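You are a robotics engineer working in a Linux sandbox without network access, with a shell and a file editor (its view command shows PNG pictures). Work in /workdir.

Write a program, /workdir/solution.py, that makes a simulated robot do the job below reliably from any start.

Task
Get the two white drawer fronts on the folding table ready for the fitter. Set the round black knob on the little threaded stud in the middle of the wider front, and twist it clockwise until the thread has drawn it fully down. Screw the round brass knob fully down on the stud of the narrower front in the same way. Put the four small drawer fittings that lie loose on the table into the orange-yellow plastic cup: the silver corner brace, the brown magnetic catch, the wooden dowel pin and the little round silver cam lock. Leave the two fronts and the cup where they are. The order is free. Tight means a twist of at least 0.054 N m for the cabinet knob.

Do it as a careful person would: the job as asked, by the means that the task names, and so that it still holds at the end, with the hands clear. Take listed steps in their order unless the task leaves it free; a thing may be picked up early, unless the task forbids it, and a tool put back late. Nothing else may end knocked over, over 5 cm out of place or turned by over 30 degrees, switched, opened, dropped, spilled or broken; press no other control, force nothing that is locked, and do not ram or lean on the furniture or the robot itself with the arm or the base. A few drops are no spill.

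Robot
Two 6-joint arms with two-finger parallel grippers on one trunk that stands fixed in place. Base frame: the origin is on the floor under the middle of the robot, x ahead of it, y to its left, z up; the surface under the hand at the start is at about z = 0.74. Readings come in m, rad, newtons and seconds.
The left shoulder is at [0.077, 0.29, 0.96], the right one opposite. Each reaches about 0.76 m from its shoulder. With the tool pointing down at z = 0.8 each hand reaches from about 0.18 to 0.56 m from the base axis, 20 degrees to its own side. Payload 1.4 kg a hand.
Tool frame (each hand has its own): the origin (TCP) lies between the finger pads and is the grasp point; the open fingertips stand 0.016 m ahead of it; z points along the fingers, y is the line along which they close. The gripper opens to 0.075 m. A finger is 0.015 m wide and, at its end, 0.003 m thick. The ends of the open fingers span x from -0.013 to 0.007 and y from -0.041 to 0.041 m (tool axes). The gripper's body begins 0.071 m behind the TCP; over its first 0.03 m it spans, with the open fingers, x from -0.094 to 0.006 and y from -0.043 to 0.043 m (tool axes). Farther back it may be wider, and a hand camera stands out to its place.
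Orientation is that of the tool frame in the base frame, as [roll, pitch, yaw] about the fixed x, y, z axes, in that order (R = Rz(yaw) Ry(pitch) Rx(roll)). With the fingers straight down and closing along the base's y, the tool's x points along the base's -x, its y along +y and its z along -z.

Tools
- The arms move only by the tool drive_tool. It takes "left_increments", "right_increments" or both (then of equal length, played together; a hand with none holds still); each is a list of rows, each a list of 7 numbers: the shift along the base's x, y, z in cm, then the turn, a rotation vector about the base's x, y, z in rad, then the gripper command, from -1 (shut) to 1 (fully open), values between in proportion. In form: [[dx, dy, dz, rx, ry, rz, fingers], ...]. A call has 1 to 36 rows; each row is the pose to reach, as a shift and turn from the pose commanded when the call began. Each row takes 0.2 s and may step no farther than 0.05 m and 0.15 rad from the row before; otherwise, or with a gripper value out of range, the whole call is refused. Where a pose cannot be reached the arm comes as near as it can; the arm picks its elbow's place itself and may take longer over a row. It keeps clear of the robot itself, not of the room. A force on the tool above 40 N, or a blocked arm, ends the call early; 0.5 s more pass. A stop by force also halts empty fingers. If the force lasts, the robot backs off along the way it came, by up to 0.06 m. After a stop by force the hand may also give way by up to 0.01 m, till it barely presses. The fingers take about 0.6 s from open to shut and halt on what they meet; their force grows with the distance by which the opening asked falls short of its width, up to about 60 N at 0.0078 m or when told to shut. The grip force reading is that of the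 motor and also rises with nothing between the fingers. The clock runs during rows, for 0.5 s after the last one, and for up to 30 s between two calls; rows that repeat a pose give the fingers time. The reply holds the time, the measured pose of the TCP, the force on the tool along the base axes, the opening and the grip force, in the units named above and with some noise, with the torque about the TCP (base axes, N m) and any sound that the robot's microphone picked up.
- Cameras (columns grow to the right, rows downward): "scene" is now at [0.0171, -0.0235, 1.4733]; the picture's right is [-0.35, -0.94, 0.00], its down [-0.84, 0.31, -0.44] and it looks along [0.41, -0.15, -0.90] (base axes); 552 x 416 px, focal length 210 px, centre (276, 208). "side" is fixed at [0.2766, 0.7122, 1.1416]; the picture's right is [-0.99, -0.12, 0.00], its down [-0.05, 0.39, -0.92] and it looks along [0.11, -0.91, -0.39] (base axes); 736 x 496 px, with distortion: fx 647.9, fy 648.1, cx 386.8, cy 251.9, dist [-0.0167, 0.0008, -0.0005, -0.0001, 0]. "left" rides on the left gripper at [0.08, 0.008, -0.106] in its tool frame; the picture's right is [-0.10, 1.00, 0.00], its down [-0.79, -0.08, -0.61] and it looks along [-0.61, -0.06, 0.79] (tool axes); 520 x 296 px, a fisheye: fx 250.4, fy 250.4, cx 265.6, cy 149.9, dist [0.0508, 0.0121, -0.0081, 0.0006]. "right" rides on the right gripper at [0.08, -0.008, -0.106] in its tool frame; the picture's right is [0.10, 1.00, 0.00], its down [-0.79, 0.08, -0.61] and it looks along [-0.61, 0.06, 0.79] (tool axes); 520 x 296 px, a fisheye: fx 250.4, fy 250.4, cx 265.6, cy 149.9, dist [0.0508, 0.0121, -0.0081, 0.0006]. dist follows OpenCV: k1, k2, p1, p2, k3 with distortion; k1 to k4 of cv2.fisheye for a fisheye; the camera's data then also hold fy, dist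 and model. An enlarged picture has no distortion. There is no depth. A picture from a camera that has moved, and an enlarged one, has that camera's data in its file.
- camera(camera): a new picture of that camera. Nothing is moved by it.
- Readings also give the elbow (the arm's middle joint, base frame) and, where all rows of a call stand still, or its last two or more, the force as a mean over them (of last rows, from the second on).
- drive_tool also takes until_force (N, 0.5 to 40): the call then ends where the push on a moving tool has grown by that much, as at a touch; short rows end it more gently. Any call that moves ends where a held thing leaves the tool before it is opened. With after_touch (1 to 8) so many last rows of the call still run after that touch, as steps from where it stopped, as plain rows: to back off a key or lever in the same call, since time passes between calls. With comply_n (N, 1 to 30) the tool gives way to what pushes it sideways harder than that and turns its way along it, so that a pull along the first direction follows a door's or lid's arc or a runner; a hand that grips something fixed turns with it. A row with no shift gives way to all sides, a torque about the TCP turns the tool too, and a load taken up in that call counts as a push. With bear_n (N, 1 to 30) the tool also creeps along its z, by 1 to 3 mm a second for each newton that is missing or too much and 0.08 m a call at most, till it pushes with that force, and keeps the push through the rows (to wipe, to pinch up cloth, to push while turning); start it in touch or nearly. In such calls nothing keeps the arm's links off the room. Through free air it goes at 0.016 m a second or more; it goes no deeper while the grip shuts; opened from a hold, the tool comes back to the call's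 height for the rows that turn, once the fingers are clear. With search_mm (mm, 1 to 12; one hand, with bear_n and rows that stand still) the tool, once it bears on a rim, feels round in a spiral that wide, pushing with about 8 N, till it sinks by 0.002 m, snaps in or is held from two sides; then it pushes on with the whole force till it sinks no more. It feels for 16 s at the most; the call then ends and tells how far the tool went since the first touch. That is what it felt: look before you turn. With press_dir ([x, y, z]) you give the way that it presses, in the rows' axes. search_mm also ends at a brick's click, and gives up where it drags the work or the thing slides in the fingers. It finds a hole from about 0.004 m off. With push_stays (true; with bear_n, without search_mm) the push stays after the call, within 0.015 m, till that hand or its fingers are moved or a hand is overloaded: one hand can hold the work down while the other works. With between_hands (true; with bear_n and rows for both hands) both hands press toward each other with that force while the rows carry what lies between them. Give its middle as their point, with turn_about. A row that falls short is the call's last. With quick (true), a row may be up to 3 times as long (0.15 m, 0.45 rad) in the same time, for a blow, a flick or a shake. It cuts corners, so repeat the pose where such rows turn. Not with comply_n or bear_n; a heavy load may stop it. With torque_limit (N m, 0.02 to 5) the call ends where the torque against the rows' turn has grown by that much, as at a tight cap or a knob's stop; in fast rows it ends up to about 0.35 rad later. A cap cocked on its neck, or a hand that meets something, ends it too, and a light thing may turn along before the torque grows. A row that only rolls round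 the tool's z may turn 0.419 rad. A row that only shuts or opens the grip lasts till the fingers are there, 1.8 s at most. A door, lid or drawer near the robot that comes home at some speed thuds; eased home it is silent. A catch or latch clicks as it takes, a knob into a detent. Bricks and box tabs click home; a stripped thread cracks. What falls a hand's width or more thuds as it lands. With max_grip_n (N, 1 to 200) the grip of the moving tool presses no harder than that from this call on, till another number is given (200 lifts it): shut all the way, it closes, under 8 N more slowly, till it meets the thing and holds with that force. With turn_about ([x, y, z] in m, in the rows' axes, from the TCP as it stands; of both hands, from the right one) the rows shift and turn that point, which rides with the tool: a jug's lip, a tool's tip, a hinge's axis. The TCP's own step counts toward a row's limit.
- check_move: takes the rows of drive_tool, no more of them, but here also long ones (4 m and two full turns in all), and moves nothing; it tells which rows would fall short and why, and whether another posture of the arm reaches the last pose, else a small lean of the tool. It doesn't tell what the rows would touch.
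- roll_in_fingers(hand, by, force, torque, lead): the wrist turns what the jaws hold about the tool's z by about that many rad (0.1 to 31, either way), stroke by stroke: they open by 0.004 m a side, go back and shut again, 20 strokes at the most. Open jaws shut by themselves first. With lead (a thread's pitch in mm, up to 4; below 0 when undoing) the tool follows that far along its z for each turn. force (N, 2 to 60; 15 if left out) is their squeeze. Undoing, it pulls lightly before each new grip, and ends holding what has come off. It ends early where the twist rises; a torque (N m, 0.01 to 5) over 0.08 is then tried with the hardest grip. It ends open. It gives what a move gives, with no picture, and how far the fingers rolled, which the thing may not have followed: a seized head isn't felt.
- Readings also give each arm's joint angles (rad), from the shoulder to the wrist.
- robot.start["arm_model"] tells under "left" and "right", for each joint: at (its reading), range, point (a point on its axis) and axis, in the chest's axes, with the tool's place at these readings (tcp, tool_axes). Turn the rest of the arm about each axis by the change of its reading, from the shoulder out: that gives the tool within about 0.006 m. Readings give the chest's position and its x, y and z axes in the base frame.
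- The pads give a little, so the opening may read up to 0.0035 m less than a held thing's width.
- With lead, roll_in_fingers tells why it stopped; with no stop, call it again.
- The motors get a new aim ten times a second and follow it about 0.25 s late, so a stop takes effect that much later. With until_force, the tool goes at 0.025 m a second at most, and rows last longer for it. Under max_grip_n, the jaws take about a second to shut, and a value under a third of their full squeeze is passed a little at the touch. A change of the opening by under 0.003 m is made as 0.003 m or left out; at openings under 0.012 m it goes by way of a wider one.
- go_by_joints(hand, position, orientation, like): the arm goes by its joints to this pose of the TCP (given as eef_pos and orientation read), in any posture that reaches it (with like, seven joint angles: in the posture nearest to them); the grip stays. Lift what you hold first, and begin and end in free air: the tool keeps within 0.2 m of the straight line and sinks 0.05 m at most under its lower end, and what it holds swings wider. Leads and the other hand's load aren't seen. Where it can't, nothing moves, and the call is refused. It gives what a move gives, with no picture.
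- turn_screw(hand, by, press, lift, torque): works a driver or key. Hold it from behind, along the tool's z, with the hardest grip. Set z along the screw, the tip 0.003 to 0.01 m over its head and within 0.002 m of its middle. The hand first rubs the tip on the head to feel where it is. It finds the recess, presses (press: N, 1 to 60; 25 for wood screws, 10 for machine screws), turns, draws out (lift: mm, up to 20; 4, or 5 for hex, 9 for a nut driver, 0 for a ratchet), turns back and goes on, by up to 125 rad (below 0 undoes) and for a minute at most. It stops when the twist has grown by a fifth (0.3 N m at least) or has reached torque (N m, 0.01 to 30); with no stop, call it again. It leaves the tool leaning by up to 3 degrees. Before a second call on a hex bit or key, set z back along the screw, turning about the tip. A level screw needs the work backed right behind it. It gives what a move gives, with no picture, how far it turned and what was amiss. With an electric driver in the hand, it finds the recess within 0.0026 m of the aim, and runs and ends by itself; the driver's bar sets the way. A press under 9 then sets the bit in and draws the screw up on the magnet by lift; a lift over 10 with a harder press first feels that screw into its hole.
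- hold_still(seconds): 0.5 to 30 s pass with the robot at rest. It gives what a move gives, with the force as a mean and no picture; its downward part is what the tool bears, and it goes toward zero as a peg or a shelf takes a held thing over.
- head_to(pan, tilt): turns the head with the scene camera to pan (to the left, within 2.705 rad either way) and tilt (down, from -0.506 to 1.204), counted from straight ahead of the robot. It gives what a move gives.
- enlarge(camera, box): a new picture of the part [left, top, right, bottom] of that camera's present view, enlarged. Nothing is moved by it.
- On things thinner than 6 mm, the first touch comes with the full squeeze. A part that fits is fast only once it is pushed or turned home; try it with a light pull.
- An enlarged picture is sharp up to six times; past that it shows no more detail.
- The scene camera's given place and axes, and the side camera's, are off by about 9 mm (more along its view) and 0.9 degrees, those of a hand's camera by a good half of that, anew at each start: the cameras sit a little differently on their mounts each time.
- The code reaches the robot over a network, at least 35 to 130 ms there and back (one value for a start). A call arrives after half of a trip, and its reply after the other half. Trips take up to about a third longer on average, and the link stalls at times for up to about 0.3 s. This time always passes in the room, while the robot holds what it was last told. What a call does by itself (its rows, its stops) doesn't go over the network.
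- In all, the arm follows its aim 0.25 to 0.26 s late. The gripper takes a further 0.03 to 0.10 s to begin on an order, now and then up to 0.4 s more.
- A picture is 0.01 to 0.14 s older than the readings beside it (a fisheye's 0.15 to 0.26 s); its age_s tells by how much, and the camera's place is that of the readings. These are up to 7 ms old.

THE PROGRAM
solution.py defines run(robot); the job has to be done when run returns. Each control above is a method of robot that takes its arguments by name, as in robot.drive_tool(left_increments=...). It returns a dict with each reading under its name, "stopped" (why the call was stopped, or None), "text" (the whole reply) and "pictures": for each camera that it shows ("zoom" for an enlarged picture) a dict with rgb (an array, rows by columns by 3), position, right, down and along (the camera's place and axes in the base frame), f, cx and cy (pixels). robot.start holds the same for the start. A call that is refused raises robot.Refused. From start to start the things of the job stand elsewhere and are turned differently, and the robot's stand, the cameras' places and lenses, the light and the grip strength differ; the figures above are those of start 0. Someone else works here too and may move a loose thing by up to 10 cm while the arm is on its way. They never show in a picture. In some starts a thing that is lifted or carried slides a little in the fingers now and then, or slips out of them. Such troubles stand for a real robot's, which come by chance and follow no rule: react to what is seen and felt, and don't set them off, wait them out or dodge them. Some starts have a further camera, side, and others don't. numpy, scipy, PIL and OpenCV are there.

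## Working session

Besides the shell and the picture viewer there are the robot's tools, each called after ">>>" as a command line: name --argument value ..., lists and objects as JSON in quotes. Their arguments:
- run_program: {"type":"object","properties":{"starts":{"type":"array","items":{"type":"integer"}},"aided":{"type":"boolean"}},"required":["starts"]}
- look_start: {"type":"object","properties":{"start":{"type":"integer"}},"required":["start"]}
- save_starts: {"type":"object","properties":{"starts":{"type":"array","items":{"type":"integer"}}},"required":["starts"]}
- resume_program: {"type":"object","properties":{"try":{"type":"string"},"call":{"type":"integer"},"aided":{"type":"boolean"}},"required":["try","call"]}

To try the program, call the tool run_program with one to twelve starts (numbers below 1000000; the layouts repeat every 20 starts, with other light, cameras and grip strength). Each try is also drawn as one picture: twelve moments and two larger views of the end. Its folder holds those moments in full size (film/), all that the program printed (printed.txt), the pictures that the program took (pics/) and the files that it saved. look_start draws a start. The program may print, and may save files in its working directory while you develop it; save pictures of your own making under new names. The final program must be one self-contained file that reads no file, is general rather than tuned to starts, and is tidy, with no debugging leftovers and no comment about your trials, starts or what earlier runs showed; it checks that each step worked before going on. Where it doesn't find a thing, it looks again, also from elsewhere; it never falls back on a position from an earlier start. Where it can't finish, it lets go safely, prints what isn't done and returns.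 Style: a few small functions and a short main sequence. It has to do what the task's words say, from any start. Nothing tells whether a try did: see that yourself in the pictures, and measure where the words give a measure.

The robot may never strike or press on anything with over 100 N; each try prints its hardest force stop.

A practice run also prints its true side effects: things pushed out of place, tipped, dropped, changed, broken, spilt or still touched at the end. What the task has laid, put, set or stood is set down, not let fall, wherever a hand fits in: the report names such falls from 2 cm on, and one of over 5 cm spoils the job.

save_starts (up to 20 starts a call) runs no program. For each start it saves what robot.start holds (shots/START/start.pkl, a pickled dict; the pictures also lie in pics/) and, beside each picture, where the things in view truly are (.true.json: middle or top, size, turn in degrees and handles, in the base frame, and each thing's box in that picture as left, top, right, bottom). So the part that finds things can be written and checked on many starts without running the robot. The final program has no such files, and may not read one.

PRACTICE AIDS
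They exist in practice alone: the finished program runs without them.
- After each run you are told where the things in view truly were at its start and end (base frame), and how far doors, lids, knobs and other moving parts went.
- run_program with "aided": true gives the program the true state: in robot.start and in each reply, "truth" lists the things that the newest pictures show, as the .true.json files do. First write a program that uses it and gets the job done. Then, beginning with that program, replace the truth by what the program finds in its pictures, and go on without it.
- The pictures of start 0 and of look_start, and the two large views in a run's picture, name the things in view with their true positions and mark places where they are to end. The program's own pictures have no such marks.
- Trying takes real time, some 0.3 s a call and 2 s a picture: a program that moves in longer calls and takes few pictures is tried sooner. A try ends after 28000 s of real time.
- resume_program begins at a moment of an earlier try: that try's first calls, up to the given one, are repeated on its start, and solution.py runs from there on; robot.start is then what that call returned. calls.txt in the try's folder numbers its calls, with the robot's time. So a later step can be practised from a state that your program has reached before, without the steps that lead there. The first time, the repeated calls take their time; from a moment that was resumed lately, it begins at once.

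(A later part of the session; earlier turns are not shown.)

```bash
cd /workdir && cat src/c_see.py src/d_plan.py
```

```text
# ---------------------------------------------------------------- finding things by their outlines

def block(xs, ys, zs):
    return np.array(list(product(xs, ys, zs))) / 1000


def lathe(*profile):
    """Points of a round body from (radius, height) pairs in mm."""
    angles = np.linspace(0, 2 * np.pi, 32, endpoint=False)
    return np.array([(r * np.cos(a), r * np.sin(a), z) for r, z in profile for a in angles]) / 1000


# The convex pieces of each thing as it stands.
SHAPES = {"catch": [block((-22, 22), (-6.5, 6.5), (0, 13))],
          "dowel": [lathe((4.7, -20), (4.7, 20))[:, ::-1] + 0.005 * UP],
          "brace": [block((-20, 20), (-8, 8), (0, 3)), block((-20, -17), (-8, 8), (0, 24))],
          "cam lock": [lathe((7.5, 0), (7.5, 12)), lathe((7.5, 0)), lathe((7.5, 12)),
                       block((-5, 5), (-0.9, 0.9), (12.1,))],
          "black knob": [lathe((8, 0), (6, 5)), lathe((5.7, 5), (5.7, 14)),
                         lathe((5.7, 14), (11.7, 16.5), (15.5, 18.8), (15.5, 25), (11.7, 27.5))],
          "cup": [lathe((38, 0), (54, 61)), lathe((54, 61))],
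          "stud": [lathe((1.9, 0), (1.9, 7.3))]}
SHAPES["brass knob"] = SHAPES["black knob"]
SHAPES.update({name: [block((-0.5, 0.5), (-0.5, 0.5), (1,)) * SIZES[name] * 1000] for name in FRONT_OF.values()})
YAW_STEPS = {"wide front": 6, "narrow front": 6, "catch": 12, "dowel": 12, "brace": 12, "cam lock": 60}
FALLEN = {"brace": (90, -90), "cam lock": (90,), **dict.fromkeys(FRONT_OF, (68, 102, 180))}    # tilts after a fall
SURE_SCORES = {"dowel": 0.78, "cam lock": 0.5, "catch": 0.62, "brace": 0.62}   # above what clutter gets
# Ranges of brightness, red over green and green over blue, as logarithms against the surroundings.
TINTS = {"catch": ((-2.0, 0.7), (0.08, 0.6), (-0.05, 0.3)), "dowel": ((-1.2, 1.3), (0.0, 0.3), (0.12, 0.6)),
         "brace": ((-1.7, 2.0), (-0.25, 0.08), (-0.35, 0.1)), "cam lock": ((-1.7, 1.5), (-0.25, 0.08), (-0.35, 0.1)),
         "black knob": ((-3.5, -0.2), (-0.3, 0.15), (-0.4, 0.15)), "brass knob": ((-2.5, 1.5), (0.0, 0.6), (0.3, 3.0)),
         "cup": ((-2.5, 1.0), (0.2, 1.2), (0.5, 3.0)), "stud": ((-2.0, 0.5), (-0.3, 0.3), (-0.3, 0.3))}
TINTS.update({name: ((0.1, 3.0), (-0.2, 0.2), (-0.25, 0.25)) for name in FRONT_OF.values()})


def frame(thing):
    """Origin and axes of a thing's shape."""
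    axes = turn(thing.yaw * UP) @ turn([thing.tilt, 0, 0])
    lowest = (np.vstack(SHAPES[thing.name]) @ axes[2]).min() if thing.tilt else 0
    return thing.place - at_height(axes[:, 2] * SIZES[thing.name][2] / 2, lowest), axes


def postures(name):
    return np.radians([0, *FALLEN.get(name, ())])


def yaw_step(thing):
    return np.radians(15 if thing.tilt % np.pi else YAW_STEPS.get(thing.name, 0))


def close_up(view, point, half, scale):
    """The view turned to face a point, with so many pixels to each side and `scale` m to a pixel."""
    near = copy.copy(view)
    sight = unit(point - view.place)
    right = unit(np.cross(view.axes[:, 1], sight))
    near.axes = np.column_stack([right, np.cross(sight, right), sight])
    near.f, near.centre = norm(point - view.place) / scale, np.array([half, half], float)
    lenses = [np.array([[v.f, 0, v.centre[0]], [0, v.f, v.centre[1]], [0, 0, 1]]) for v in (near, view)]
    warp, size = lenses[0] @ near.axes.T @ view.axes @ np.linalg.inv(lenses[1]), (2 * half + 1,) * 2
    near.rgb = cv2.warpPerspective(view.rgb, warp, size, flags=cv2.INTER_CUBIC, borderMode=cv2.BORDER_REPLICATE)
    near.free = cv2.warpPerspective(view.free, warp, size, flags=cv2.INTER_NEAREST)
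    return near


def log_colours(view, blur):
    return cv2.GaussianBlur(np.log(np.maximum(view.rgb, 0) + 10), (0, 0), blur)


def edge_field(view):
    """Cosine and sine of twice the direction across each edge; short where there is no sharp edge."""
    logs = log_colours(view, 0.8)
    slopes = cv2.Sobel(logs, cv2.CV_32F, 1, 0) + 1j * cv2.Sobel(logs, cv2.CV_32F, 0, 1)
    power = (abs(slopes) ** 2).mean(2)
    field = (slopes ** 2).mean(2) / (power + 6 * np.median(power[view.free > 0]) + 0.012) * view.free
    return np.dstack([field.real, field.imag]).astype(np.float32)


def tints(logs):
    return np.dstack([logs.mean(2), logs[..., 0] - logs[..., 1], logs[..., 1] - logs[..., 2]])


def tint_fits(near, view, name, blur):
    """Where a close-up has a thing's colour, measured against the usual colour of the whole view."""
    usual = np.median(tints(np.log(view.rgb[::16, ::16] + 10))[view.free[::16, ::16] > 0], 0)
    low, high = np.array(TINTS[name]).T + usual
    seen = tints(log_colours(near, blur))
    fits = ((seen > low) & (seen < high)).all(2) & (near.free > 0)
    return ndimage.maximum_filter(fits, int(blur * 25)) if name == "cup" else fits


def outline(view, pieces, silhouette=False):
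    """Pixels a step apart on the visible outlines of convex pieces, their outward normals and their pieces."""
    hulls = [cv2.convexHull(view.pixels(piece).astype(np.float32))[:, 0].astype(float) for piece in pieces]
    sides = [np.roll(hull, -1, 0) - hull for hull in hulls]
    outward = [unit(side[:, ::-1] * [1, -1]) for side in sides]
    rows = []
    for number, side in enumerate(sides):
        ends = np.cumsum(norm(side))
        steps = np.arange(0, ends[-1] - 1e-6)
        k = np.searchsorted(ends, steps)
        pixels = hulls[number][k] + unit(side[k]) * (steps - ends[k] + norm(side[k]))[:, None]
        shown = np.ones(len(k), bool)
        for other in set(range(0 if silhouette else number, len(pieces))) - {number}:
            shown &= (((pixels[:, None] - hulls[other]) * outward[other]).sum(2) > 0.7).any(1)
        rows.append(np.column_stack([pixels, outward[number][k], np.full(len(k), number)])[shown])
    rows = np.vstack(rows)
    return rows[:, :2], rows[:, 2:4], rows[:, 4].astype(int)


def stencil(view, thing, half, middle, stretch):
    """The edge field that a thing should give; with a stretch, edges that run on past its ends count against it."""
    origin, axes = frame(thing)
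    shape = SHAPES[thing.name]
    pieces = sorted(shape, key=lambda piece: piece.mean(0) @ axes.T @ (view.place - origin))
    layers = [(1, pieces), (1, shape[:1]), (-1, [shape[0] * [stretch, 1, 1]])]
    pattern = np.zeros((2 * half + 1, 2 * half + 1), complex)
    for sign, layer in layers[:3 if stretch > 1 else 1]:
        pixels, normals, _ = outline(view, [piece @ axes.T + origin for piece in layer])
        columns, rows = np.clip(np.rint(pixels - middle).astype(int) + half, 0, 2 * half).T
        np.add.at(pattern, (rows, columns), sign * (normals @ [1, 1j]) ** 2)
        if layer is pieces:
            length = len(pixels) * (1.1 if stretch > 1 else 1)
    return np.dstack([pattern.real, pattern.imag]).astype(np.float32) / length


def match(view, thing, reach, yaws, stretch=1.0):
    """The best (score, thing) within reach of a thing's place, over these yaws."""
    middle = thing.place + thing.size * UP * 0.6
    scale = max(norm(middle - view.place) / view.f * 0.75, norm(thing.size) / 100)
    span, half = int(reach / scale) + 1, int(norm(thing.size) * 0.62 * stretch / scale) + 3
    near, best = close_up(view, middle, half + span, scale), (0.0, thing)
    if near.free.mean() < 0.1:
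        return best
    shifts = near.on_level(np.indices((2 * span + 1,) * 2).T + half, middle[2]) - middle
    allowed = tint_fits(near, view, thing.name, 0.002 / scale)[half:-half, half:-half] & (norm(shifts) < 1.5 * reach)
    if not allowed.any():
        return best
    field = edge_field(near)
    for yaw in yaws:
        trial = replace(thing, yaw=yaw)
        pattern = stencil(near, trial, half, near.centre, stretch)
        _, score, _, at = cv2.minMaxLoc(cv2.matchTemplate(field, pattern, cv2.TM_CCORR) * allowed)
        if score > best[0]:
            best = score, replace(trial, place=thing.place + shifts[at[::-1]])
    return best


def best_view(views, place):
    return min(views, key=lambda view: abs(view.pixels(place) / view.rgb.shape[1::-1] - 0.5).max())


def refine(views, thing, reach, swing, stretch=1.0):
    """The best (score, thing) close to a thing's place and yaw."""
    for share in (1, 0.3):
        yaws = thing.yaw + share * swing * np.linspace(-1, 1, 7 if swing else 1)
        score, thing = match(best_view(views, thing.place), thing, share * reach, yaws, stretch)
    return score, thing


def candidates(views, name, spots, reach, count=1, tilt=0.0):
    """(score, thing) for the best matches around these spots, best first."""
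    things = [Thing(name, spot, 0.0, tilt) for spot in spots]
    step, (length, breadth, _) = yaw_step(things[0]), things[0].size
    yaws = np.arange(0, np.pi * (2 if name == "brace" or tilt else 1), step / 2) if step else [0]
    found = sorted((match(best_view(views, thing.place), thing, reach, yaws) for thing in things),
                   key=lambda pair: -pair[0])
    stretch = 1.6 if length > 2.4 * breadth else 1.0
    found = [refine(views, thing, reach / 6, step, stretch) for score, thing in found[:count + 2] if score > 0.2]
    return sorted(found, key=lambda pair: -pair[0])[:count]


def grid(middle, step, counts):
    offsets = product(*(np.arange(count) - (count - 1) / 2 for count in counts), [0])
    return middle + step * np.array(list(offsets))


def spot(view, thing, reach=0.025, least=0.3):
    """The thing as a hand camera sees it, near where it is expected."""
    score, seen = refine([view], thing, reach, yaw_step(thing))
    log('   spot', thing.name, round(score, 2), mm(seen.place - thing.place)[:2], dg(seen.yaw))  #dev
    if score < least:
        raise Trouble(f"the {thing.name} is not where it was")
    return seen


def mute_fronts(view, fronts):
    """Play down the fronts' edges in a view, as their corners would pass for a fitting."""
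    pixels = np.indices(view.free.shape[::-1]).T
    for front in fronts:
        upper, lower = (front.outside(view.on_level(pixels, z)) for z in (FACE, TABLE))
        view.free[(abs(upper) < 0.003) | (abs(lower) < 0.003) & (upper > 0)] *= 0.3
    return view


def resting(view, thing, fronts):
    """The thing as it is seen: on a front's face if it shows over one, else on the table."""
    raised, low = (at_height(view.on_level(view.pixels(thing.middle), z + thing.size[2] / 2), z) for z in (FACE, TABLE))
    return replace(thing, place=raised if any(front.outside(raised) < -0.006 for front in fronts) else low)


def in_cup(view, thing, cup):
    """Whether a thing shows within the cup's outline, so that it is in the cup or hidden by it."""
    hull = cv2.convexHull(view.pixels(SHAPES["cup"][0] + cup.place).astype(np.float32))
    return cv2.pointPolygonTest(hull, view.pixels(thing.middle).tolist(), False) > 0


def blue_edges(view, pixels, normals, reach):
    """How far along their normals from these pixels the blue rises most, where that was seen and where it could be."""
    offsets = np.arange(-reach - 3, reach + 3.1, 0.5)
    lines = pixels[:, None] + offsets[:, None] * normals[:, None]
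    blue = sample(view.rgb[..., 2], lines)
    free = ndimage.minimum_filter1d(sample(view.free, lines), 9, axis=1) > 0.99
    rise = ndimage.gaussian_filter1d(np.sqrt(np.maximum(blue, 0) + 10), 2, axis=1, order=1) * free
    shifts, heights = peak_offsets(rise[:, 5:-5], offsets[5:-5])
    in_sight = free[:, len(offsets) // 2]
    return shifts, (heights > 0.04) & in_sight, in_sight


def fit_round(view, thing, axes, play):
    """Place and axes of a knob or the cup, fitted to its outline within a play (three shifts, two tilts).

    Both show less blue than what lies behind them."""
    shape = SHAPES[thing.name][:1] if thing.name == "cup" else SHAPES[thing.name]
    pivot = thing.size * UP * 0.8
    middle, play = thing.place + axes @ pivot, np.array(play)
    near = close_up(view, middle, 110, thing.size[0] / 140)

    def posed(change):
        turned = axes @ turn([*(change * play)[3:], 0])
        return middle + axes @ (change * play)[:3] - turned @ pivot, turned

    def pieces(change):
        place, turned = posed(change)
        return [piece @ turned.T + place for piece in shape]

    def misfit(change):
        extents = np.array([(near.pixels(piece) @ normals.T).max(0) for piece in pieces(change)])
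        gaps = extents[owners, np.arange(len(owners))] - (pixels * normals).sum(1) - shifts
        return np.append(gaps[seen] / 2, change)

    change = np.zeros(5)
    for reach in (14, 8, 5, 3):
        pixels, normals, owners = outline(near, pieces(change), silhouette=True)
        shifts, seen, in_sight = blue_edges(near, pixels, normals, reach)
        fit = least_squares(misfit, change, loss="cauchy", f_scale=reach / 6, xtol=1e-4)
        change = fit.x
    share = (abs(fit.fun[:-5]) < 1).sum() / max(in_sight.sum(), 100)
    log('   round', thing.name, mm((change * play)[:3]), dg((change * play)[3:]), round(share, 2))  #dev
    if share < 0.5:
        raise Trouble(f"the {thing.name} does not look as it should")
    return posed(change)


def head_views(robot, pan):
    """The two fronts as the head camera sees them, sharp views of the table round them, and its middle."""
    def enlarged(sight, angle):
        size = np.array(whole.rgb.shape[1::-1])
        half = size * min(angle * whole.f / size[0], 0.5)
        pixel = np.clip(whole.centre + sight * whole.f, half, size - half)
        box = [int(v) for v in (*(pixel - half), *(pixel + half))]
        return View(robot.enlarge(camera="scene", box=box)["pictures"]["zoom"])

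    robot.head_to(pan=pan, tilt=1.05)
    whole = View(robot.start["pictures"]["scene"])
    view = enlarged(np.zeros(2), 0.66)
    middle = view.on_level(view.centre, TABLE)
    fronts = [candidates([view], name, grid(middle, 0.16, (3, 5)), 0.09, 4) for name in FRONT_OF.values()]
    log('fronts', [(round(s, 2), *mm(t.place).tolist(), dg(t.yaw).item()) for f in fronts for s, t in f])  #dev
    keep('wide', view, robot)  #dev
    pairs = [(first * second, wide, narrow) for (first, wide), (second, narrow) in product(*fronts)
             if min(first, second) > 0.45 and wide.distance(narrow.place) > 0.05]
    if not pairs:
        raise Trouble("the fronts are not in sight")
    twist, _, fronts = fit_fronts(view, max(pairs, key=lambda pair: pair[0])[1:], (0.007, 0.012), (0.02, 0.05), 14)
    middle = (fronts[0].place + fronts[1].place) / 2 + [0.04, 0, 0]
    sight = (view.pixels(middle) - view.centre) / view.f
    tiles = [enlarged(sight + offset, 0.3) for offset in product((-0.245, 0.245), (-0.17, 0.17))]
    for tile in tiles:
        tile.nudge(twist)
        mute_fronts(tile, fronts)
        keep('tile', tile, robot)  #dev
    return fronts, tiles, middle


# ---------------------------------------------------------------- choosing poses

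STAND = Thing("stand", TABLE * UP)         # the plate that carries the arms; they keep room for an open hand from it


@dataclass
class Grasp:
    """A pose of an arm's TCP at a thing, the thing's width between the fingers and their opening round it."""
    arm: Arm
    thing: Thing
    tcp: np.ndarray
    axes: np.ndarray
    width: float
    opening: float
    slanted: bool = False                  # the hand comes along its fingers, as from under the cup's rim

    def above(self, height):
        """Where the TCP is at this height on its way to the pose; the last bit is always straight down."""
        slope = at_height(self.axes[:, 2] / self.axes[2, 2], 0) * self.slanted
        return self.tcp + height * UP + max(height - STRAIGHT_DOWN, 0) * slope

    def adjust_to(self, seen):
        """Go along with the thing to where it is seen."""
        turning = turn((seen.yaw - self.thing.yaw) * UP * (not seen.round))
        self.tcp = seen.place + turning @ (self.tcp - self.thing.place)
        self.thing, self.axes = seen, turning @ self.axes

    def held(self):
        """Points of the thing (tool frame)."""
        origin, axes = frame(self.thing)
        return (np.vstack(SHAPES[self.thing.name]) @ axes.T + origin - self.tcp) @ self.axes

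    def landings(self):
        """(cost, lean, tilt) for the leans of the hand in which the knob in it stands or lies at rest."""
        upright = frame(self.thing)[1][:, 2] @ self.axes
        standing = np.arctan2(-upright[0], -upright[2])
        for tilt in np.sign(standing) * postures(self.thing.name):
            lean = np.clip(standing - tilt, *LEANS)
            if abs(standing - tilt - lean) < 0.2:
                yield 1.5 * abs(tilt) + 4 * abs(standing - tilt - lean), lean, tilt


@lru_cache
def hand_points(opening):
    """Points on the fingers, the gripper's body, the wrist and, as the last twelve, the camera (tool frame)."""
    back, share, outer, side = np.array(list(product(np.linspace(0, 0.087, 13), np.linspace(0, 1, 6),
                                                     (0, 1), (-1, 1)))).T
    width = np.interp(back, [0, 0.05, 0.07, 0.087], [0.015, 0.05, 0.072, 0.1])
    thickness = np.interp(back, [0, 0.028, 0.065], [0.003, 0.008, 0.0235])
    fingers = np.column_stack([0.007 - share * width, side * (opening / 2 + outer * thickness), 0.016 - back])
    body = list(product(np.linspace(-0.094, 0.006, 6), np.linspace(-0.045, 0.045, 7), (-0.073, -0.1)))
    wrist = list(product((-0.09, 0), (-0.04, 0.04), (-0.14, -0.18, -0.22)))
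    camera = np.array(list(product((-0.016, 0.016), (-0.024, 0, 0.024), (-0.03, 0)))) @ turn([0, -0.66, 0]).T
    return np.vstack([fingers, body, wrist, camera + CAMERA])


def clearance(points, things):
    """The least distance from points of the hand to the things, or from its camera to the table."""
    return np.min([points[..., -12:, 2].min(-1) - TABLE, *(thing.distance(points).min(-1) for thing in things)], 0)


def obstacles(thing, things):
    """All but a thing itself and what it rests on."""
    studs = [Thing("stud", at_height(things[front].place, FACE)) for front in FRONT_OF.values()]
    beneath = thing.place - 0.01 * UP
    return studs + [other for other in things.values() if other.name != thing.name and other.distance(beneath) > 0]


def underside(points):
    return at_height((points.min(0) + points.max(0)) / 2, points[:, 2].min())


def hand_room(grasp, things):
    """How near the hand comes to anything on its way down to a grasp."""
    descent = np.array([grasp.above(height) for height in (0, 0.02, 0.04, 0.06)])
    return min(clearance(descent[:, None] + hand_points(grasp.opening) @ grasp.axes.T, things).min(),
               STAND.distance(grasp.tcp + hand_points(FULL_OPENING) @ grasp.axes.T).min() - 0.004)


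def sight_room(grasp, things):
    """How near anything comes to the line from the hand camera to the TCP."""
    line = grasp.tcp + np.outer(np.linspace(0.25, 1, 12), grasp.axes @ CAMERA)
    return min(thing.distance(line).min() for thing in (STAND, *things))


def crowding(room):
    """The cost of having little room."""
    return 150 * np.maximum(0.008 - room, 0) + 600 * np.maximum(0.004 - room, 0)


def cheapest(choices, things, height, outward=0.0):
    """The best of these (cost, grasp) pairs: in reach from a height above, with room and with a free view."""
    best, least = None, np.inf
    for cost, grasp in sorted(choices, key=lambda choice: choice[0]):
        if cost >= least:
            break
        arm = grasp.arm
        tcps = np.array([grasp.tcp, grasp.above(height)]) + outward * unit(at_height(grasp.tcp - arm.foot, 0))
        if arm.span(tcps, grasp.axes).max() < LONGEST_SPAN + 0.005:
            room = hand_room(grasp, things)
            cost += crowding(room) + 100 * max(0.015 - sight_room(grasp, things), 0)
            if cost < least and room > -0.003 and all(arm.reaches(tcp, grasp.axes) for tcp in tcps):
                best, least = grasp, cost
    if best is None:
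        raise Trouble("there is no clear way to it")
    return best


def leaning(yaw, lean, roll=0.0):
    return turn(yaw * UP) @ turn([roll, 0, 0]) @ turn([0, -lean, 0]) @ DOWN


def pinches(arm, part):
    """(cost, yaw of the hand, width between the fingers, place on the part) for the ways to pinch a fitting."""
    length, width, _ = part.size
    if part.round:
        return [(abs(swing) / 5, arm.bearing(part.place) + swing, width, (0, 0, 0)) for swing in np.linspace(-2, 2, 11)]
    aside, stations = 0, (0, -0.014, 0.014) if length > 0.03 else (0,)
    if part.name == "brace":
        aside, width, stations = (0.006 * np.sin(part.tilt), 0.012, (0.006,)) if part.tilt else (0, width, (-0.012,))
    across = [(2 * abs(skew) + 0.7 * (station != stations[0]), part.yaw + flip + skew, width, (station, aside, 0))
              for flip, skew, station in product((0, np.pi), (0, -0.25, 0.25), stations)]
    return across + [(0.6, part.yaw + quarter, length, (0, aside, 0)) for quarter in (-np.pi / 2, np.pi / 2)]


def fitting_grasps(arm, part):
    """(cost, grasp) for the ways to take a fitting, with the fingertips on what it lies on."""
    leans = np.radians(np.arange(-30, 51, 5))
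    for (cost, yaw, width, target), lean, roll in product(pinches(arm, part), leans, (0, -0.2, 0.2, -0.35, 0.35)):
        axes = leaning(yaw, lean, roll)
        ahead = 0.006 * np.sin(lean) - np.copysign(0.007, lean) * np.cos(lean)
        tcp = part.to_world(target) + turn(yaw * UP) @ [ahead, 0, 0] - axes @ TIP_CORNERS[int(lean < 0)]
        for room, slanted in product((0.026, 0.014), (False, True)):
            raised = tcp + abs(roll) * (width + room + 0.006) / 2 * UP
            yield (cost + max(lean, -2 * lean) + 2 * abs(roll) + 20 * (0.026 - room) + 0.2 * slanted,
                   Grasp(arm, part, raised, axes, width, width + room, slanted))


def upright_grasp(arm, knob, swing, opening):
    return Grasp(arm, knob, knob.place + KNOB_GRIP * UP, arm.facing(knob.place, swing), KNOB_WIDTH, opening)


def screwing_grasps(arm, knob):
    """(cost, grasp) for the ways to take a standing knob by its head, on the tool's axis."""
    for swing, room in product(np.linspace(-1.8, 1.8, 13), (0.028, 0.014)):
        yield abs(swing) / 3 + 20 * (0.028 - room), upright_grasp(arm, knob, swing, KNOB_WIDTH + room)


def fetching_grasps(arm, knob):
    """(cost, grasp) for the ways to take a fallen or far knob by its head, so as to stand it up elsewhere."""
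    origin, knob_axes = frame(knob)
    head = origin + 0.022 * knob_axes[:, 2]
    ways = product(np.arange(0, 4, 0.25), [0]) if knob.round else product((1, 3), (0, -0.3, 0.3, -0.6, 0.6))
    for (quarter, skew), lean, room in product(ways, np.linspace(*LEANS, 17)[1:], (0.026, 0.014)):
        axes = leaning(knob.yaw + quarter * np.pi / 2 + skew, lean)
        height = -(TIP_CORNERS @ axes[2]).min()
        tcp = head + axes[:, 2] * (knob.place[2] + height - head[2]) / axes[2, 2]
        grasp = Grasp(arm, knob, tcp, axes, KNOB_WIDTH, KNOB_WIDTH + room)
        cost = 6 * abs(skew) + abs(lean) / 2 + 3 * max(lean - 0.6, 0) + 20 * (0.026 - room)
        yield cost + min(grasp.landings(), default=[np.inf])[0], grasp


def plan_grasp(arms, grasps, thing, goal, things):
    """The best grasp of a thing that is to be carried to a goal."""
    choices = []
    for arm in arms:
        far = 2 * norm(thing.place - arm.foot) + 10 * max(norm((goal - arm.foot)[:2]) - 0.62, 0)
        choices += [(cost + far, grasp) for cost, grasp in grasps(arm, thing)]
    return cheapest(choices, obstacles(thing, things), HOVER, 0.008)


def plan_release(grasp, cup, fronts, filled):
    """The pose that brings a held fitting low into the cup, clear of its wall and beside the places filled."""
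    arm, held, choices = grasp.arm, grasp.held(), []
    hand = np.vstack([held, hand_points(grasp.width + RELEASE_ROOM)])
    spots = np.vstack([grid(z * UP, 0.007, (9, 9)) for z in (0.008, 0.012, 0.017, 0.023, 0.029, 0.034)])
    spots = spots[norm(spots[:, :2]) < 0.03]
    heap = 0.008 + 0.003 * len(filled)
    costs = 20 * abs(spots[:, 2] - heap) + 80 * np.maximum(spots[:, 2] - 0.017, 0) + 3 * norm(spots[:, :2])
    costs += sum(10 * np.maximum(0.018 - norm((spots - other)[:, :2]), 0) for other in filled)
    for swing, lean in product(np.linspace(-0.9, 0.9, 7), np.radians(np.arange(8, 61, 4))):
        axes = arm.facing(cup.place, swing, lean)
        tcps = cup.place + spots - underside(held @ axes.T)
        near = np.maximum(arm.span(tcps, axes), arm.span(tcps + CUP_ENTRY * UP, axes)) < LONGEST_SPAN
        if near.any():
            placed = tcps[near, None] + hand @ axes.T
            totals = costs[near] + 2 * crowding(np.minimum(abs(cup.distance(placed)).min(1), clearance(placed, fronts)))
            choices.append((totals.min() + (lean + abs(swing) / 2) / 3,
                            replace(grasp, tcp=tcps[near][totals.argmin()], axes=axes, slanted=False)))
    return cheapest(choices, [], CUP_ENTRY)


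def plan_landing(grasp, front, screwer, things):
    """The pose that puts a fetched knob down on its front, near the screwing arm and upright if it can."""
    spots = front.to_world(np.array(list(product((-0.38, -0.25, 0.25, 0.38), (-0.2, 0.2), [1]))) * front.size)
    choices = []
    for spot, swing, (cost, lean, tilt) in product(spots, np.linspace(-1.8, 1.8, 9), grasp.landings()):
        yaw = grasp.arm.bearing(spot) + swing
        knob, axes = Thing(grasp.thing.name, spot, yaw + np.copysign(np.pi / 2, tilt), abs(tilt)), leaning(yaw, lean)
        cost += abs(abs(swing) - 1.35 * bool(tilt)) / 3 + 20 * max(norm((spot - screwer.foot)[:2]) - 0.42, 0)
        choices.append((cost, replace(grasp, thing=knob, tcp=spot - underside(grasp.held() @ axes.T), axes=axes)))
    return cheapest(choices, obstacles(knob, things), HOVER)


def swing_range(arm, stud):
    """The widest range of swings, from high to low, that the upright hand can go through on a stud."""
    swings = np.linspace(1.8, -1.8, 19)
    free = [arm.reaches(stud + 0.04 * UP, arm.facing(stud, swing), spare=1) for swing in swings]
    runs, _ = ndimage.label(free)
    lengths = np.bincount(runs, minlength=2)[1:]
    if lengths.max() < 4:
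        raise Trouble("the stud is out of reach")
    return swings[runs == lengths.argmax() + 1][[0, -1]]
```

```bash
cd /workdir && ls runs | tail -8; ls runs/034*/; d=$(ls -d runs/034*/*214* | head -1); echo $d; grep -v -E 'learn|surprise|settled|down |rest ' $d/printed.txt | cut -c1-230 | head -150
```

```text
034_start200
034_start201
034_start204
034_start211
034_start212
034_start213
034_start214
034_start215
runs/034_start200/:
calls.txt
data.pkl
dev.txt
film
film.png
pics
printed.txt
solution.py
start.pkl

runs/034_start201/:
calls.txt
data.pkl
dev.txt
film
film.png
pics
printed.txt
solution.py
start.pkl

runs/034_start204/:
calls.txt
data.pkl
dev.txt
film
film.png
pics
printed.txt
solution.py
start.pkl

runs/034_start211/:
calls.txt
data.pkl
dev.txt
film
film.png
pics
printed.txt
solution.py
start.pkl

runs/034_start212/:
calls.txt
data.pkl
dev.txt
film
film.png
pics
printed.txt
solution.py
start.pkl

runs/034_start213/:
calls.txt
data.pkl
dev.txt
film
film.png
pics
printed.txt
solution.py
start.pkl

runs/034_start214/:
calls.txt
data.pkl
dev.txt
film
film.png
pics
printed.txt
solution.py
start.pkl

runs/034_start215/:
calls.txt
data.pkl
dev.txt
film
film.png
pics
printed.txt
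solution.py
start.pkl
ls: cannot access 'runs/034*/*214*': No such file or directory
grep: /printed.txt: No such file or directory
```

```bash
cd /workdir && d=runs/034_start214; cat $d/printed.txt | head -30; grep -v -E 'learn|surprise|settled|down |rest ' $d/dev.txt | cut -c1-200 | sed -n '1,170p'
```

```text
cam lock: it is not in the fingers
cam lock: out of reach
brace: stopped in row 7 (right hand): the held thing left the tool; the commanded pose is now the measured one
brace: the brace is not where it was
brace: the brace is not where it was
brace: the brace is not where it was
brace: it is not where it was
brace: the brace is not where it was
Not done: brace.
fronts [(0.89, 461.0, -267.6, 740.0, 90.0), (0.89, 461.6, -268.3, 740.0, 90.6), (0.52, 423.7, 31.6, 740.0, 91.2), (0.46, 682.5, 257.1, 740.0, 2.6), (0.92, 449.9, 32.9, 740.0, 91.2), (0.66, 449.5, 49.5
  found cup [(0.7, 614, -113, 740, 0, '*'), (0.69, 614, -113, 740, 0), (0.16, 284, 7, 740, 0)]
  found dowel [(0.95, 585, 6, 740, 0, '*'), (0.53, 581, 223, 740, 100)]
  found cam lock [(0.77, 584, 77, 740, 0, '*'), (0.38, 576, -304, 740, 70), (0.29, 216, 185, 740, 10), (0.27, 257, -2, 740, 90)]
  found catch [(0.69, 595, -234, 740, 4, '*'), (0.68, 604, -236, 740, 4), (0.53, 579, 9, 740, -1), (0.31, 672, -520, 740, 28)]
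  found brace [(0.76, 595, -304, 740, 1, '*'), (0.4, 229, 197, 740, 214), (0.39, 228, 198, 740, 218), (0.36, 275, -377, 740, 274)]
  found black knob [(0.81, 323, -204, 740, 0, '*'), (0.29, 241, 201, 740, 0), (0.29, 241, 201, 740, 0), (0.24, 228, -193, 740, 0)]
  found brass knob [(0.82, 323, -24, 740, 0, '*')]
== dowel 8 98 7.5
mount right [ 3.8 -1.7  4.6]
  grasp right [577.    2.6 760.7] z [35.8  7.5] y [13.3 52.1 19.6] 23.5 tilt 0.0 slanted
   spot dowel 0.74 [11.9 -2.2] 0.0
   spot dowel 0.73 [0.3 0.4] 0.0
  touch 4.6 lean 39.7 off [-10.   -0.6  -0.2]
  gripped # 47 t 93.8 tcp [581.9   3.4 765.8] z [36.1  8.3] j6 0.834 F [1.2 1.  0.5] T [-0.05  0.01  0.04] w 0.008 21.5
  closed w 0.0080 # 49 [('dowel ', [0.581, 0.01, 0.747], -13.0, 22, 0.74)]
   spot cup 0.75 [ 3.6 -2. ] 0.0
   round cup [-3.9 -1.6  3.3] [0. 0.] 0.59
  release lean 28.0 low 8.0 cup [ 613.9 -116.2  743.3] [ 614.2 -112.6  740. ] room 13.0
  in cup [-0.1 -1.  39.9] # 59 t 116.5 tcp [ 609.5 -118.5  817.2] z [25.4  8.2] j6 0.017 F [-2.  -0.4  1.1] T [ 0.02  0.01 -0.07] w 0.008 21.2
  in cup [ 0.2 -0.6 37.8] # 60 t 117.7 tcp [ 609.9 -118.1  815.2] z [25.5  8.3] j6 0.017 F [ 0.6 -0.1  1.7] T [ 0.03  0.03 -0.05] w 0.008 21.0
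  in cup [ 0.8 -0.2 33.8] # 61 t 118.9 tcp [ 610.4 -117.8  811.2] z [25.5  8.3] j6 0.017 F [0.  0.8 1.6] T [-0.02  0.03  0.  ] w 0.008 22.0
  in cup [-0.4 -1.4 27.6] # 62 t 120.2 tcp [ 609.2 -118.9  804.9] z [25.2  8.2] j6 0.017 F [-1.1  0.3  1.3] T [ 0.    0.04 -0.02] w 0.008 21.7
  in cup [ 0.3 -1.  24.9] # 63 t 121.3 tcp [ 610.  -118.6  802.2] z [25.2  8.2] j6 0.017 F [-2.9 -0.3  1.2] T [-0.01  0.02 -0.05] w 0.008 21.6
  in cup [ 1.  -0.7 21.3] # 64 t 122.6 tcp [ 610.6 -118.3  798.6] z [25.4  8.3] j6 0.017 F [0.3 0.7 2.1] T [ 0.01  0.06 -0.07] w 0.008 21.5
  in cup [ 0.8 -0.8 15.9] # 65 t 123.8 tcp [ 610.4 -118.4  793.2] z [25.3  8.2] j6 0.017 F [-9.8 -3.2  1.1] T [0.05 0.02 0.  ] w 0.008 21.9
  in cup [ 0.4 -0.9 12. ] # 66 t 125.0 tcp [ 610.  -118.4  789.3] z [25.3  8.2] j6 0.017 F [0.1 0.4 1. ] T [ 0.    0.06 -0.07] w 0.008 21.0
  in cup [ 0.7 -1.1  9.6] # 67 t 126.2 tcp [ 610.4 -118.7  786.9] z [25.4  8.3] j6 0.017 F [-1.1 -0.4  1.2] T [ 0.    0.08 -0.04] w 0.008 21.8
  in cup [ 0.9 -0.8  4.8] # 68 t 127.4 tcp [ 610.6 -118.4  782.1] z [25.4  8.3] j6 0.017 F [-0.8  1.   2.2] T [-0.01  0.02 -0.04] w 0.008 21.3
  in cup [ 1.9 -0.5  1.6] # 69 t 128.6 tcp [ 611.5 -118.1  778.9] z [25.5  8.3] j6 0.017 F [0.2 0.6 2.5] T [-0.03  0.03 -0.03] w 0.008 21.3
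   # 71 [('parts ', [0.61, -0.11, 0.77], 0.0, 0, 0.74), ('dowel ', [0.609, -0.111, 0.758], 19.0, 7, 0.751)]
== cam lock 74 233 134.7
  grasp right [578.8  70.  761.7] z [28.5 23. ] y [-11.9  52.5  19.6] 29.0 tilt 0.0 slanted
   spot cam lock 0.57 [12.5  6.6] 0.0
   spot cam lock 0.48 [-0.1 -0.3] 0.0
  touch 6.4 lean 39.7 off [-11.6  -6.   -0.4]
  gripped # 92 t 164.8 tcp [582.7  73.7 773.7] z [28.9 23.8] j6 0.506 F [3.1 1.9 0.3] T [ 0.05 -0.04  0.  ] w 0.0 30.3
  closed w 0.0000 # 94 [('cam lo', [0.584, 0.089, 0.746], 8.0, 0, 0.74)]
TROUBLE cam lock it is not in the fingers 94
fronts [(0.89, 461.0, -267.6, 740.0, 90.0), (0.89, 461.5, -268.3, 740.0, 90.6), (0.52, 423.7, 31.6, 740.0, 91.2), (0.41, 267.8, -188.5, 740.0, 91.2), (0.92, 449.9, 32.9, 740.0, 91.2), (0.66, 449.5, 49
  found cup [(0.68, 614, -112, 740, 0, '*'), (0.68, 614, -113, 740, 0), (0.16, 292, 2, 740, 0)]
  found dowel [(0.37, 581, 223, 740, 99), (0.27, 614, -162, 740, 128), (0.26, 614, -162, 740, 128)]
  found cam lock [(0.64, 588, 86, 740, 12, '*'), (0.43, 586, 85, 740, 100, 't90'), (0.36, 576, -304, 740, 70), (0.35, 204, 174, 740, 50, 't90')]
  found catch [(0.73, 595, -234, 740, 4, '*'), (0.69, 604, -236, 740, 4), (0.41, 584, 223, 740, 91), (0.32, 674, -521, 740, 31)]
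  found brace [(0.76, 595, -304, 740, 1, '*'), (0.41, 229, 198, 740, 218), (0.41, 228, 198, 740, 218), (0.32, 242, -422, 740, 94)]
  found black knob [(0.83, 323, -204, 740, 0, '*'), (0.29, 241, 201, 740, 0), (0.29, 241, 201, 740, 0), (0.26, 227, -31, 740, 0)]
  found brass knob [(0.82, 323, -24, 740, 0, '*')]
== cam lock 104 315 177.9
mount left [4.2 0.5 3.4]
  look cam lock [(0.72, 587, 87, 740, 6, 0), (0.47, 586, 88, 740, 63, 90)]
    # 129 [('cam lo', [0.584, 0.089, 0.746], 8.0, 0, 0.74)]
  grasp right [580.   82.6 761.7] z [35.1 10.4] y [ 8.9 53.1 19.6] 29.0 tilt 0.0 slanted
   spot cam lock 0.57 [14.9 -2.2] 6.0
   spot cam lock 0.38 [ 2.  -0.2] 6.0
TROUBLE cam lock out of reach 156
fronts [(0.88, 462.9, -270.9, 740.0, 91.2), (0.53, 474.1, 31.9, 740.0, 89.4), (0.46, 475.3, 13.3, 740.0, 89.0), (0.43, 270.4, -184.7, 740.0, 90.6), (0.91, 450.7, 32.2, 740.0, 90.6), (0.73, 450.6, 13.1
  found cup [(0.78, 615, -114, 740, 0, '*'), (0.77, 615, -113, 740, 0), (0.17, 304, -57, 740, 0)]
  found dowel [(0.44, 612, 210, 740, 0), (0.22, 610, -159, 740, 128), (0.2, 579, 268, 740, 101)]
  found cam lock [(0.65, 588, 85, 740, 6, '*'), (0.42, 587, 86, 740, 88, 't90'), (0.41, 576, -304, 740, 78), (0.36, 601, -300, 740, 178, 't90')]
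  found catch [(0.67, 594, -234, 740, 5, '*'), (0.66, 595, -234, 740, 5), (0.46, 576, 221, 740, 89), (0.3, 674, -521, 740, 32)]
  found brace [(0.67, 596, -304, 740, 2, '*'), (0.59, 604, -240, 740, 182), (0.4, 229, 201, 740, 38), (0.4, 229, 202, 740, 38)]
  found black knob [(0.8, 324, -204, 740, 0, '*'), (0.25, 228, -190, 740, 0), (0.24, 229, -69, 740, 0), (0.23, 230, 194, 740, 0)]
  found brass knob [(0.83, 324, -24, 740, 0, '*')]
== catch 166 483 306.7
  grasp right [ 590.2 -241.1  761.8] z [25.6 26.2] y [-18.   50.7  19.6] 30.0 tilt 0.0 slanted
   spot catch 0.57 [ 5.6 -0.9] -0.0
   spot catch 0.58 [0.4 2.8] 1.2
  touch 3.8 lean 39.7 off [-7.1 -2.6 -0.4]
  gripped # 203 t 398.1 tcp [ 593.4 -240.8  766.8] z [27.9 24.5] j6 -0.03 F [-2.9  0.4  2.2] T [ 0.03 -0.03  0.07] w 0.0152 22.4
  closed w 0.0152 # 205 [('magnet', [0.591, -0.227, 0.749], 16.0, 22, 0.74)]
   spot cup 0.73 [2.2 1. ] 0.0
   round cup [-3.4 -1.3  3.7] [0. 0.] 0.58
  release lean 28.0 low 12.0 cup [ 613.4 -114.   743.7] [ 614.6 -113.6  740. ] room 8.4
  in cup [ 0.8  1.2 43.1] # 216 t 421.4 tcp [ 602.9 -114.3  825. ] z [25.8  8.7] j6 0.024 F [-0.5  0.7  1.9] T [-0.03  0.02 -0.05] w 0.0152 22.3
  in cup [ 1.7  1.5 41.7] # 217 t 422.6 tcp [ 603.9 -114.   823.6] z [25.9  8.8] j6 0.024 F [-0.5  0.   1.5] T [ 0.01  0.08 -0.04] w 0.0152 23.3
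  in cup [ 0.6  0.6 34. ] # 218 t 423.8 tcp [ 602.8 -114.8  815.9] z [25.7  8.7] j6 0.024 F [-9.3 -3.7  1.1] T [-0.01 -0.03 -0.05] w 0.0152 22.5
  in cup [ 1.5  0.9 31.6] # 219 t 425.0 tcp [ 603.6 -114.6  813.5] z [25.8  8.7] j6 0.024 F [-1.5 -0.6  2.1] T [-0.01  0.05 -0.01] w 0.0152 22.1
  in cup [ 1.8  0.8 29.3] # 220 t 426.2 tcp [ 603.9 -114.7  811.2] z [25.9  8.8] j6 0.024 F [0.2 0.9 1.3] T [-0.07  0.03  0.  ] w 0.0152 22.3
  in cup [ 1.8  0.7 24.2] # 221 t 427.4 tcp [ 604.  -114.8  806.1] z [25.8  8.7] j6 0.024 F [-0.7 -0.1  1.1] T [-0.03  0.03 -0.05] w 0.0152 22.3
  in cup [ 2.2  0.9 19.5] # 222 t 428.6 tcp [ 604.4 -114.6  801.4] z [25.8  8.7] j6 0.024 F [-7.2 -3.   2.5] T [-0.03 -0.02 -0.05] w 0.0152 22.8
  in cup [ 2.5  0.8 15.7] # 223 t 429.8 tcp [ 604.7 -114.7  797.6] z [25.8  8.7] j6 0.024 F [1.1 0.2 0.9] T [-0.01  0.04 -0.02] w 0.0152 22.5
  in cup [ 3.1  0.6 12.9] # 224 t 431.0 tcp [ 605.3 -114.8  794.8] z [25.9  8.7] j6 0.024 F [4.4 2.  1.3] T [ 0.    0.07 -0.05] w 0.0152 22.8
  in cup [2.4 0.6 6.2] # 225 t 432.2 tcp [ 604.5 -114.8  788.1] z [25.7  8.7] j6 0.024 F [0.1 0.6 1.9] T [-0.03  0.02 -0.05] w 0.0152 22.4
  in cup [3.3 1.  3.6] # 226 t 433.4 tcp [ 605.5 -114.5  785.5] z [25.9  8.7] j6 0.024 F [1.  1.2 1.7] T [ 0.    0.02 -0.03] w 0.0152 22.6
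  in cup [4.3 1.4 1.8] # 227 t 434.6 tcp [ 606.5 -114.1  783.7] z [26.2  8.8] j6 0.024 F [-0.1  1.   1.4] T [-0.02  0.08 -0.03] w 0.0152 22.2
   # 229 [('parts ', [0.61, -0.11, 0.77], 0.0, 0, 0.74), ('magnet', [0.605, -0.106, 0.763], 19.0, 7, 0.754), ('dowel ', [0.61, -0.11, 0.749], 21.0, 1, 0.744)]
== brace 232 630 440.4
  grasp right [ 579.1 -312.   761.8] z [26.8 24.9] y [-15.5  51.5  19.6] 30.0 tilt 0.0 slanted
   spot brace 0.5 [ 5.  -0.9] -1.6
   spot brace 0.48 [0.4 1.7] -1.6
  touch 3.6 lean 39.7 off [-7.1 -3.3 -0.1]
  gripped # 249 t 465.9 tcp [ 577.2 -314.5  764.1] z [28.8 22.7] j6 -0.129 F [-2.2  1.5  1.6] T [ 0.    0.03 -0.04] w 0.0155 23.5
  closed w 0.0155 # 251 [('corner', [0.588, -0.297, 0.748], 13.0, 20, 0.74)]
   # 253 drive_tool STOP stopped in row 7 (right hand): the held thing left the tool; the commanded pose is now the measured one
TROUBLE brace stopped in row 7 (right hand): the held thing left the tool; the commanded pose is now the measured one 253
fronts [(0.88, 459.2, -268.2, 740.0, 90.0), (0.58, 459.5, -275.9, 740.0, 91.8), (0.55, 471.9, 32.9, 740.0, 89.6), (0.53, 471.2, 34.9, 740.0, 90.0), (0.9, 447.3, 34.3, 740.0, 90.6), (0.89, 446.2, 33.9,
  found cup [(0.81, 612, -113, 740, 0, '*'), (0.81, 612, -113, 740, 0), (0.19, 290, 11, 740, 0)]
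  found dowel [(0.34, 580, 221, 740, 88)]
  found cam lock [(0.62, 586, 85, 740, 6, '*'), (0.43, 585, 85, 740, 102, 't90'), (0.32, 255, -337, 740, 268, 't90'), (0.31, 255, -336, 740, 278, 't90')]
  found catch [(0.26, 672, -519, 740, 26), (0.25, 617, -70, 740, 39), (0.24, 599, -153, 740, 115), (0.22, 583, 204, 740, 149)]
  found brace [(0.7, 572, -342, 740, 25, '*'), (0.69, 572, -342, 740, 24), (0.45, 588, 222, 740, 94, 't90'), (0.42, 575, -349, 740, 22, 't90')]
  found black knob [(0.82, 322, -204, 740, 0, '*'), (0.29, 529, -553, 740, 0), (0.28, 238, 197, 740, 0), (0.27, 226, -36, 740, 0)]
  found brass knob [(0.82, 322, -24, 740, 0, '*')]
== brace 263 731 478.8
  look brace [(0.51, 574, -347, 740, 22, 0), (0.33, 569, -353, 740, 288, 90), (0.26, 561, -348, 740, 202, -90)]
    # 285 [('corner', [0.569, -0.339, 0.746], 22.0, 0, 0.74)]
  grasp right [ 557.  -358.3  761.8] z [30.6 20.1] y [-6.8 53.4 19.6] 30.0 tilt 0.0 slanted
   spot brace 0.34 [1.  0.8] 19.2
   spot brace 0.19 [2.8 1.6] 18.0
TROUBLE brace the brace is not where it was 292
fronts [(0.89, 461.0, -268.1, 740.0, 90.6), (0.89, 461.4, -268.8, 740.0, 90.6), (0.52, 423.7, 31.2, 740.0, 91.2), (0.43, 267.8, -188.9, 740.0, 90.0), (0.91, 449.9, 32.4, 740.0, 91.2), (0.69, 449.4, 46
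  found cup [(0.66, 615, -112, 740, 0, '*'), (0.66, 614, -113, 740, 0), (0.19, 288, 9, 740, 0)]
  found dowel [(0.25, 578, 283, 740, 87)]
  found cam lock [(0.66, 588, 86, 740, 12, '*'), (0.45, 586, 86, 740, 94, 't90'), (0.31, 255, -221, 740, 274, 't90'), (0.31, 242, -63, 740, 207, 't90')]
  found catch [(0.31, 674, -521, 740, 28), (0.29, 576, 217, 740, 98), (0.23, 601, -153, 740, 116)]
  found brace [(0.48, 573, -343, 740, 22, '*'), (0.46, 573, -343, 740, 22), (0.37, 638, 193, 740, 182, 't-90'), (0.36, 638, 193, 740, 182, 't-90')]
  found black knob [(0.81, 324, -204, 740, 0, '*'), (0.31, 242, 201, 740, 0), (0.29, 241, 200, 740, 0), (0.26, 228, -31, 740, 0)]
  found brass knob [(0.83, 324, -23, 740, 0, '*')]
== cam lock 302 877 567.9
  look cam lock [(0.72, 589, 88, 740, 6, 0), (0.49, 588, 88, 740, 63, 90)]
    # 324 [('cam lo', [0.584, 0.089, 0.746], 8.0, 0, 0.74)]
  grasp right [583.5  80.4 761.3] z [32.4 23.1] y [-12.4  52.4  19.6] 29.0 tilt 0.0 slanted
   spot cam lock 0.61 [11.2  1. ] 6.0
   spot cam lock 0.41 [6.1 2.1] 12.0
  touch 6.6 lean 44.0 off [-15.4  -7.2  -0.4]
  gripped # 362 t 701.3 tcp [590.   81.2 771.1] z [33.3 24.1] j6 0.515 F [3.6 2.5 0.5] T [ 0.07 -0.07 -0.07] w 0.014 23.0
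  closed w 0.0140 # 364 [('cam lo', [0.586, 0.09, 0.748], 7.0, 17, 0.739)]
   spot cup 0.66 [ 3.7 -2. ] 0.0
   round cup [-3.1 -2.3  4.7] [0. 0.] 0.66
  release lean 32.0 low 12.0 cup [ 615.2 -116.7  744.7] [ 614.6 -112.4  740. ] room 8.4
  in cup [ 1.1 -0.6 39.6] # 374 t 724.9 tcp [ 632.6 -111.7  821.7] z [28.7  9.5] j6 0.021 F [ 0.7 -0.4  2.1] T [-0.04  0.05 -0.02] w 0.014 23.2
  in cup [ 0.2 -0.9 32.3] # 375 t 726.1 tcp [ 631.7 -112.   814.4] z [28.4  9.5] j6 0.021 F [-0.1  1.   0.3] T [-0.04  0.05 -0.03] w 0.014 22.8
  in cup [ 1.  -0.8 31.3] # 376 t 727.3 tcp [ 632.5 -112.   813.4] z [28.5  9.5] j6 0.021 F [-0.4 -0.1  1.9] T [-0.01  0.05 -0.04] w 0.014 23.1
  in cup [ 1.6 -0.8 26.5] # 377 t 728.5 tcp [ 633.1 -112.   808.6] z [28.5  9.5] j6 0.021 F [-0.5  1.   1.9] T [-0.07  0.03 -0.04] w 0.014 23.3
  in cup [ 1.  -0.8 23.1] # 378 t 729.7 tcp [ 632.5 -112.   805.2] z [28.5  9.5] j6 0.021 F [-1.  -0.7  1.9] T [ 0.    0.01 -0.04] w 0.014 23.1
  in cup [ 1.6 -0.9 19.6] # 379 t 730.9 tcp [ 633.2 -112.1  801.7] z [28.5  9.5] j6 0.021 F [-0.4  1.2  1.1] T [-0.01  0.04 -0.05] w 0.014 23.5
  in cup [ 1.6 -0.8 16.3] # 380 t 732.1 tcp [ 633.2 -112.   798.4] z [28.7  9.5] j6 0.021 F [0.1 0.8 1.9] T [ 0.01  0.03 -0.03] w 0.014 22.9
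  in cup [ 2.1 -1.1 11.8] # 381 t 733.3 tcp [ 633.6 -112.3  793.9] z [28.5  9.5] j6 0.021 F [-2.6  0.2  1. ] T [-0.02  0.02 -0.07] w 0.014 22.9
  in cup [ 2.3 -1.2  7.1] # 382 t 734.5 tcp [ 633.9 -112.4  789.2] z [28.5  9.5] j6 0.021 F [-2.4 -1.2  1.6] T [-0.02  0.   -0.03] w 0.014 23.0
  in cup [ 3.3 -0.5  5.1] # 383 t 735.8 tcp [ 634.8 -111.7  787.2] z [28.7  9.6] j6 0.021 F [-0.6  1.5  1.7] T [-0.02  0.02 -0.05] w 0.014 23.0
  in cup [4.4 0.3 2.1] # 384 t 737.0 tcp [ 636.  -110.9  784.2] z [29.1  9.7] j6 0.021 F [2.7 1.1 1.7] T [ 0.    0.03 -0.02] w 0.014 22.7
  in cup [ 5.1 -0.3  1.5] # 385 t 738.2 tcp [ 636.6 -111.5  783.6] z [29.2  9.7] j6 0.019 F [-2.8 -1.   2.3] T [ 0.01  0.08 -0.04] w 0.014 23.4
   # 387 [('parts ', [0.61, -0.11, 0.77], 0.0, 0, 0.74), ('magnet', [0.6, -0.097, 0.752], 20.0, 90, 0.744), ('dowel ', [0.614, -0.113, 0.753], 24.0, 13, 0.743), ('cam lo', [0.633, -0.104, 0.76], 10.0,
== brace 390 1076 744.4
  look brace [(0.53, 576, -347, 740, 23, 0), (0.32, 574, -352, 740, 292, 90), (0.27, 563, -348, 740, 202, -90)]
    # 393 [('corner', [0.569, -0.339, 0.746], 22.0, 0, 0.74)]
  grasp right [ 559.7 -358.3  761.8] z [30.1 20.8] y [-7.9 53.2 19.6] 30.0 tilt 0.0 slanted
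   spot brace 0.3 [0.2 1.1] 22.8
   spot brace 0.16 [-14.   -1.9] 20.0
TROUBLE brace the brace is not where it was 400
fronts [(0.89, 461.4, -268.8, 740.0, 90.6), (0.89, 461.0, -268.1, 740.0, 90.6), (0.52, 423.7, 31.2, 740.0, 91.2), (0.44, 267.8, -188.9, 740.0, 90.6), (0.91, 449.9, 32.4, 740.0, 91.2), (0.64, 449.5, 52
  found cup [(0.66, 615, -112, 740, 0, '*'), (0.66, 614, -113, 740, 0), (0.18, 288, 9, 740, 0)]
  found dowel [(0.36, 581, 222, 740, 95)]
  found cam lock [(0.26, 255, -19, 740, 90), (0.25, 257, -140, 740, 96), (0.24, 318, -202, 740, 78), (0.24, 256, -349, 740, 120)]
  found catch [(0.33, 576, 220, 740, 98), (0.28, 613, 208, 740, -12), (0.27, 674, -520, 740, 28)]
  found brace [(0.41, 399, 105, 740, 270, 't-90'), (0.41, 399, 105, 740, 270, 't-90'), (0.35, 573, -343, 740, 22, '*'), (0.34, 573, -343, 740, 24)]
  found black knob [(0.81, 324, -204, 740, 0, '*'), (0.3, 241, 200, 740, 0), (0.3, 241, 201, 740, 0), (0.27, 228, -193, 740, 0)]
  found brass knob [(0.83, 324, -24, 740, 0, '*')]
== brace 410 1149 766.8
  look brace [(0.51, 576, -348, 740, 22, 0), (0.33, 573, -353, 740, 292, 90), (0.25, 562, -348, 740, 202, -90)]
    # 432 [('corner', [0.569, -0.339, 0.746], 22.0, 0, 0.74)]
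  grasp right [ 558.8 -358.5  761.8] z [30.6 20.1] y [-6.8 53.4 19.6] 30.0 tilt 0.0 slanted
   spot brace 0.36 [2. 1.] 19.2
   spot brace 0.2 [2.8 1.5] 19.2
TROUBLE brace the brace is not where it was 440
fronts [(0.88, 462.5, -268.0, 740.0, 90.0), (0.51, 473.7, 34.5, 740.0, 90.6), (0.45, 475.5, 12.6, 740.0, 89.0), (0.42, 522.8, 501.0, 740.0, 179.8), (0.92, 450.7, 31.6, 740.0, 90.6), (0.72, 450.8, 12.5
  found cup [(0.77, 614, -113, 740, 0, '*'), (0.77, 614, -114, 740, 0), (0.16, 298, -59, 740, 0)]
  found dowel [(0.32, 580, 222, 740, 100), (0.26, 612, -161, 740, 127)]
  found cam lock [(0.27, 215, 192, 740, 38), (0.26, 256, -167, 740, 80), (0.25, 334, -201, 740, 36), (0.25, 260, 296, 740, 96)]
  found catch [(0.37, 576, 219, 740, 99), (0.28, 673, -521, 740, 31), (0.24, 600, -154, 740, 116), (0.23, 606, 210, 740, -6)]
```

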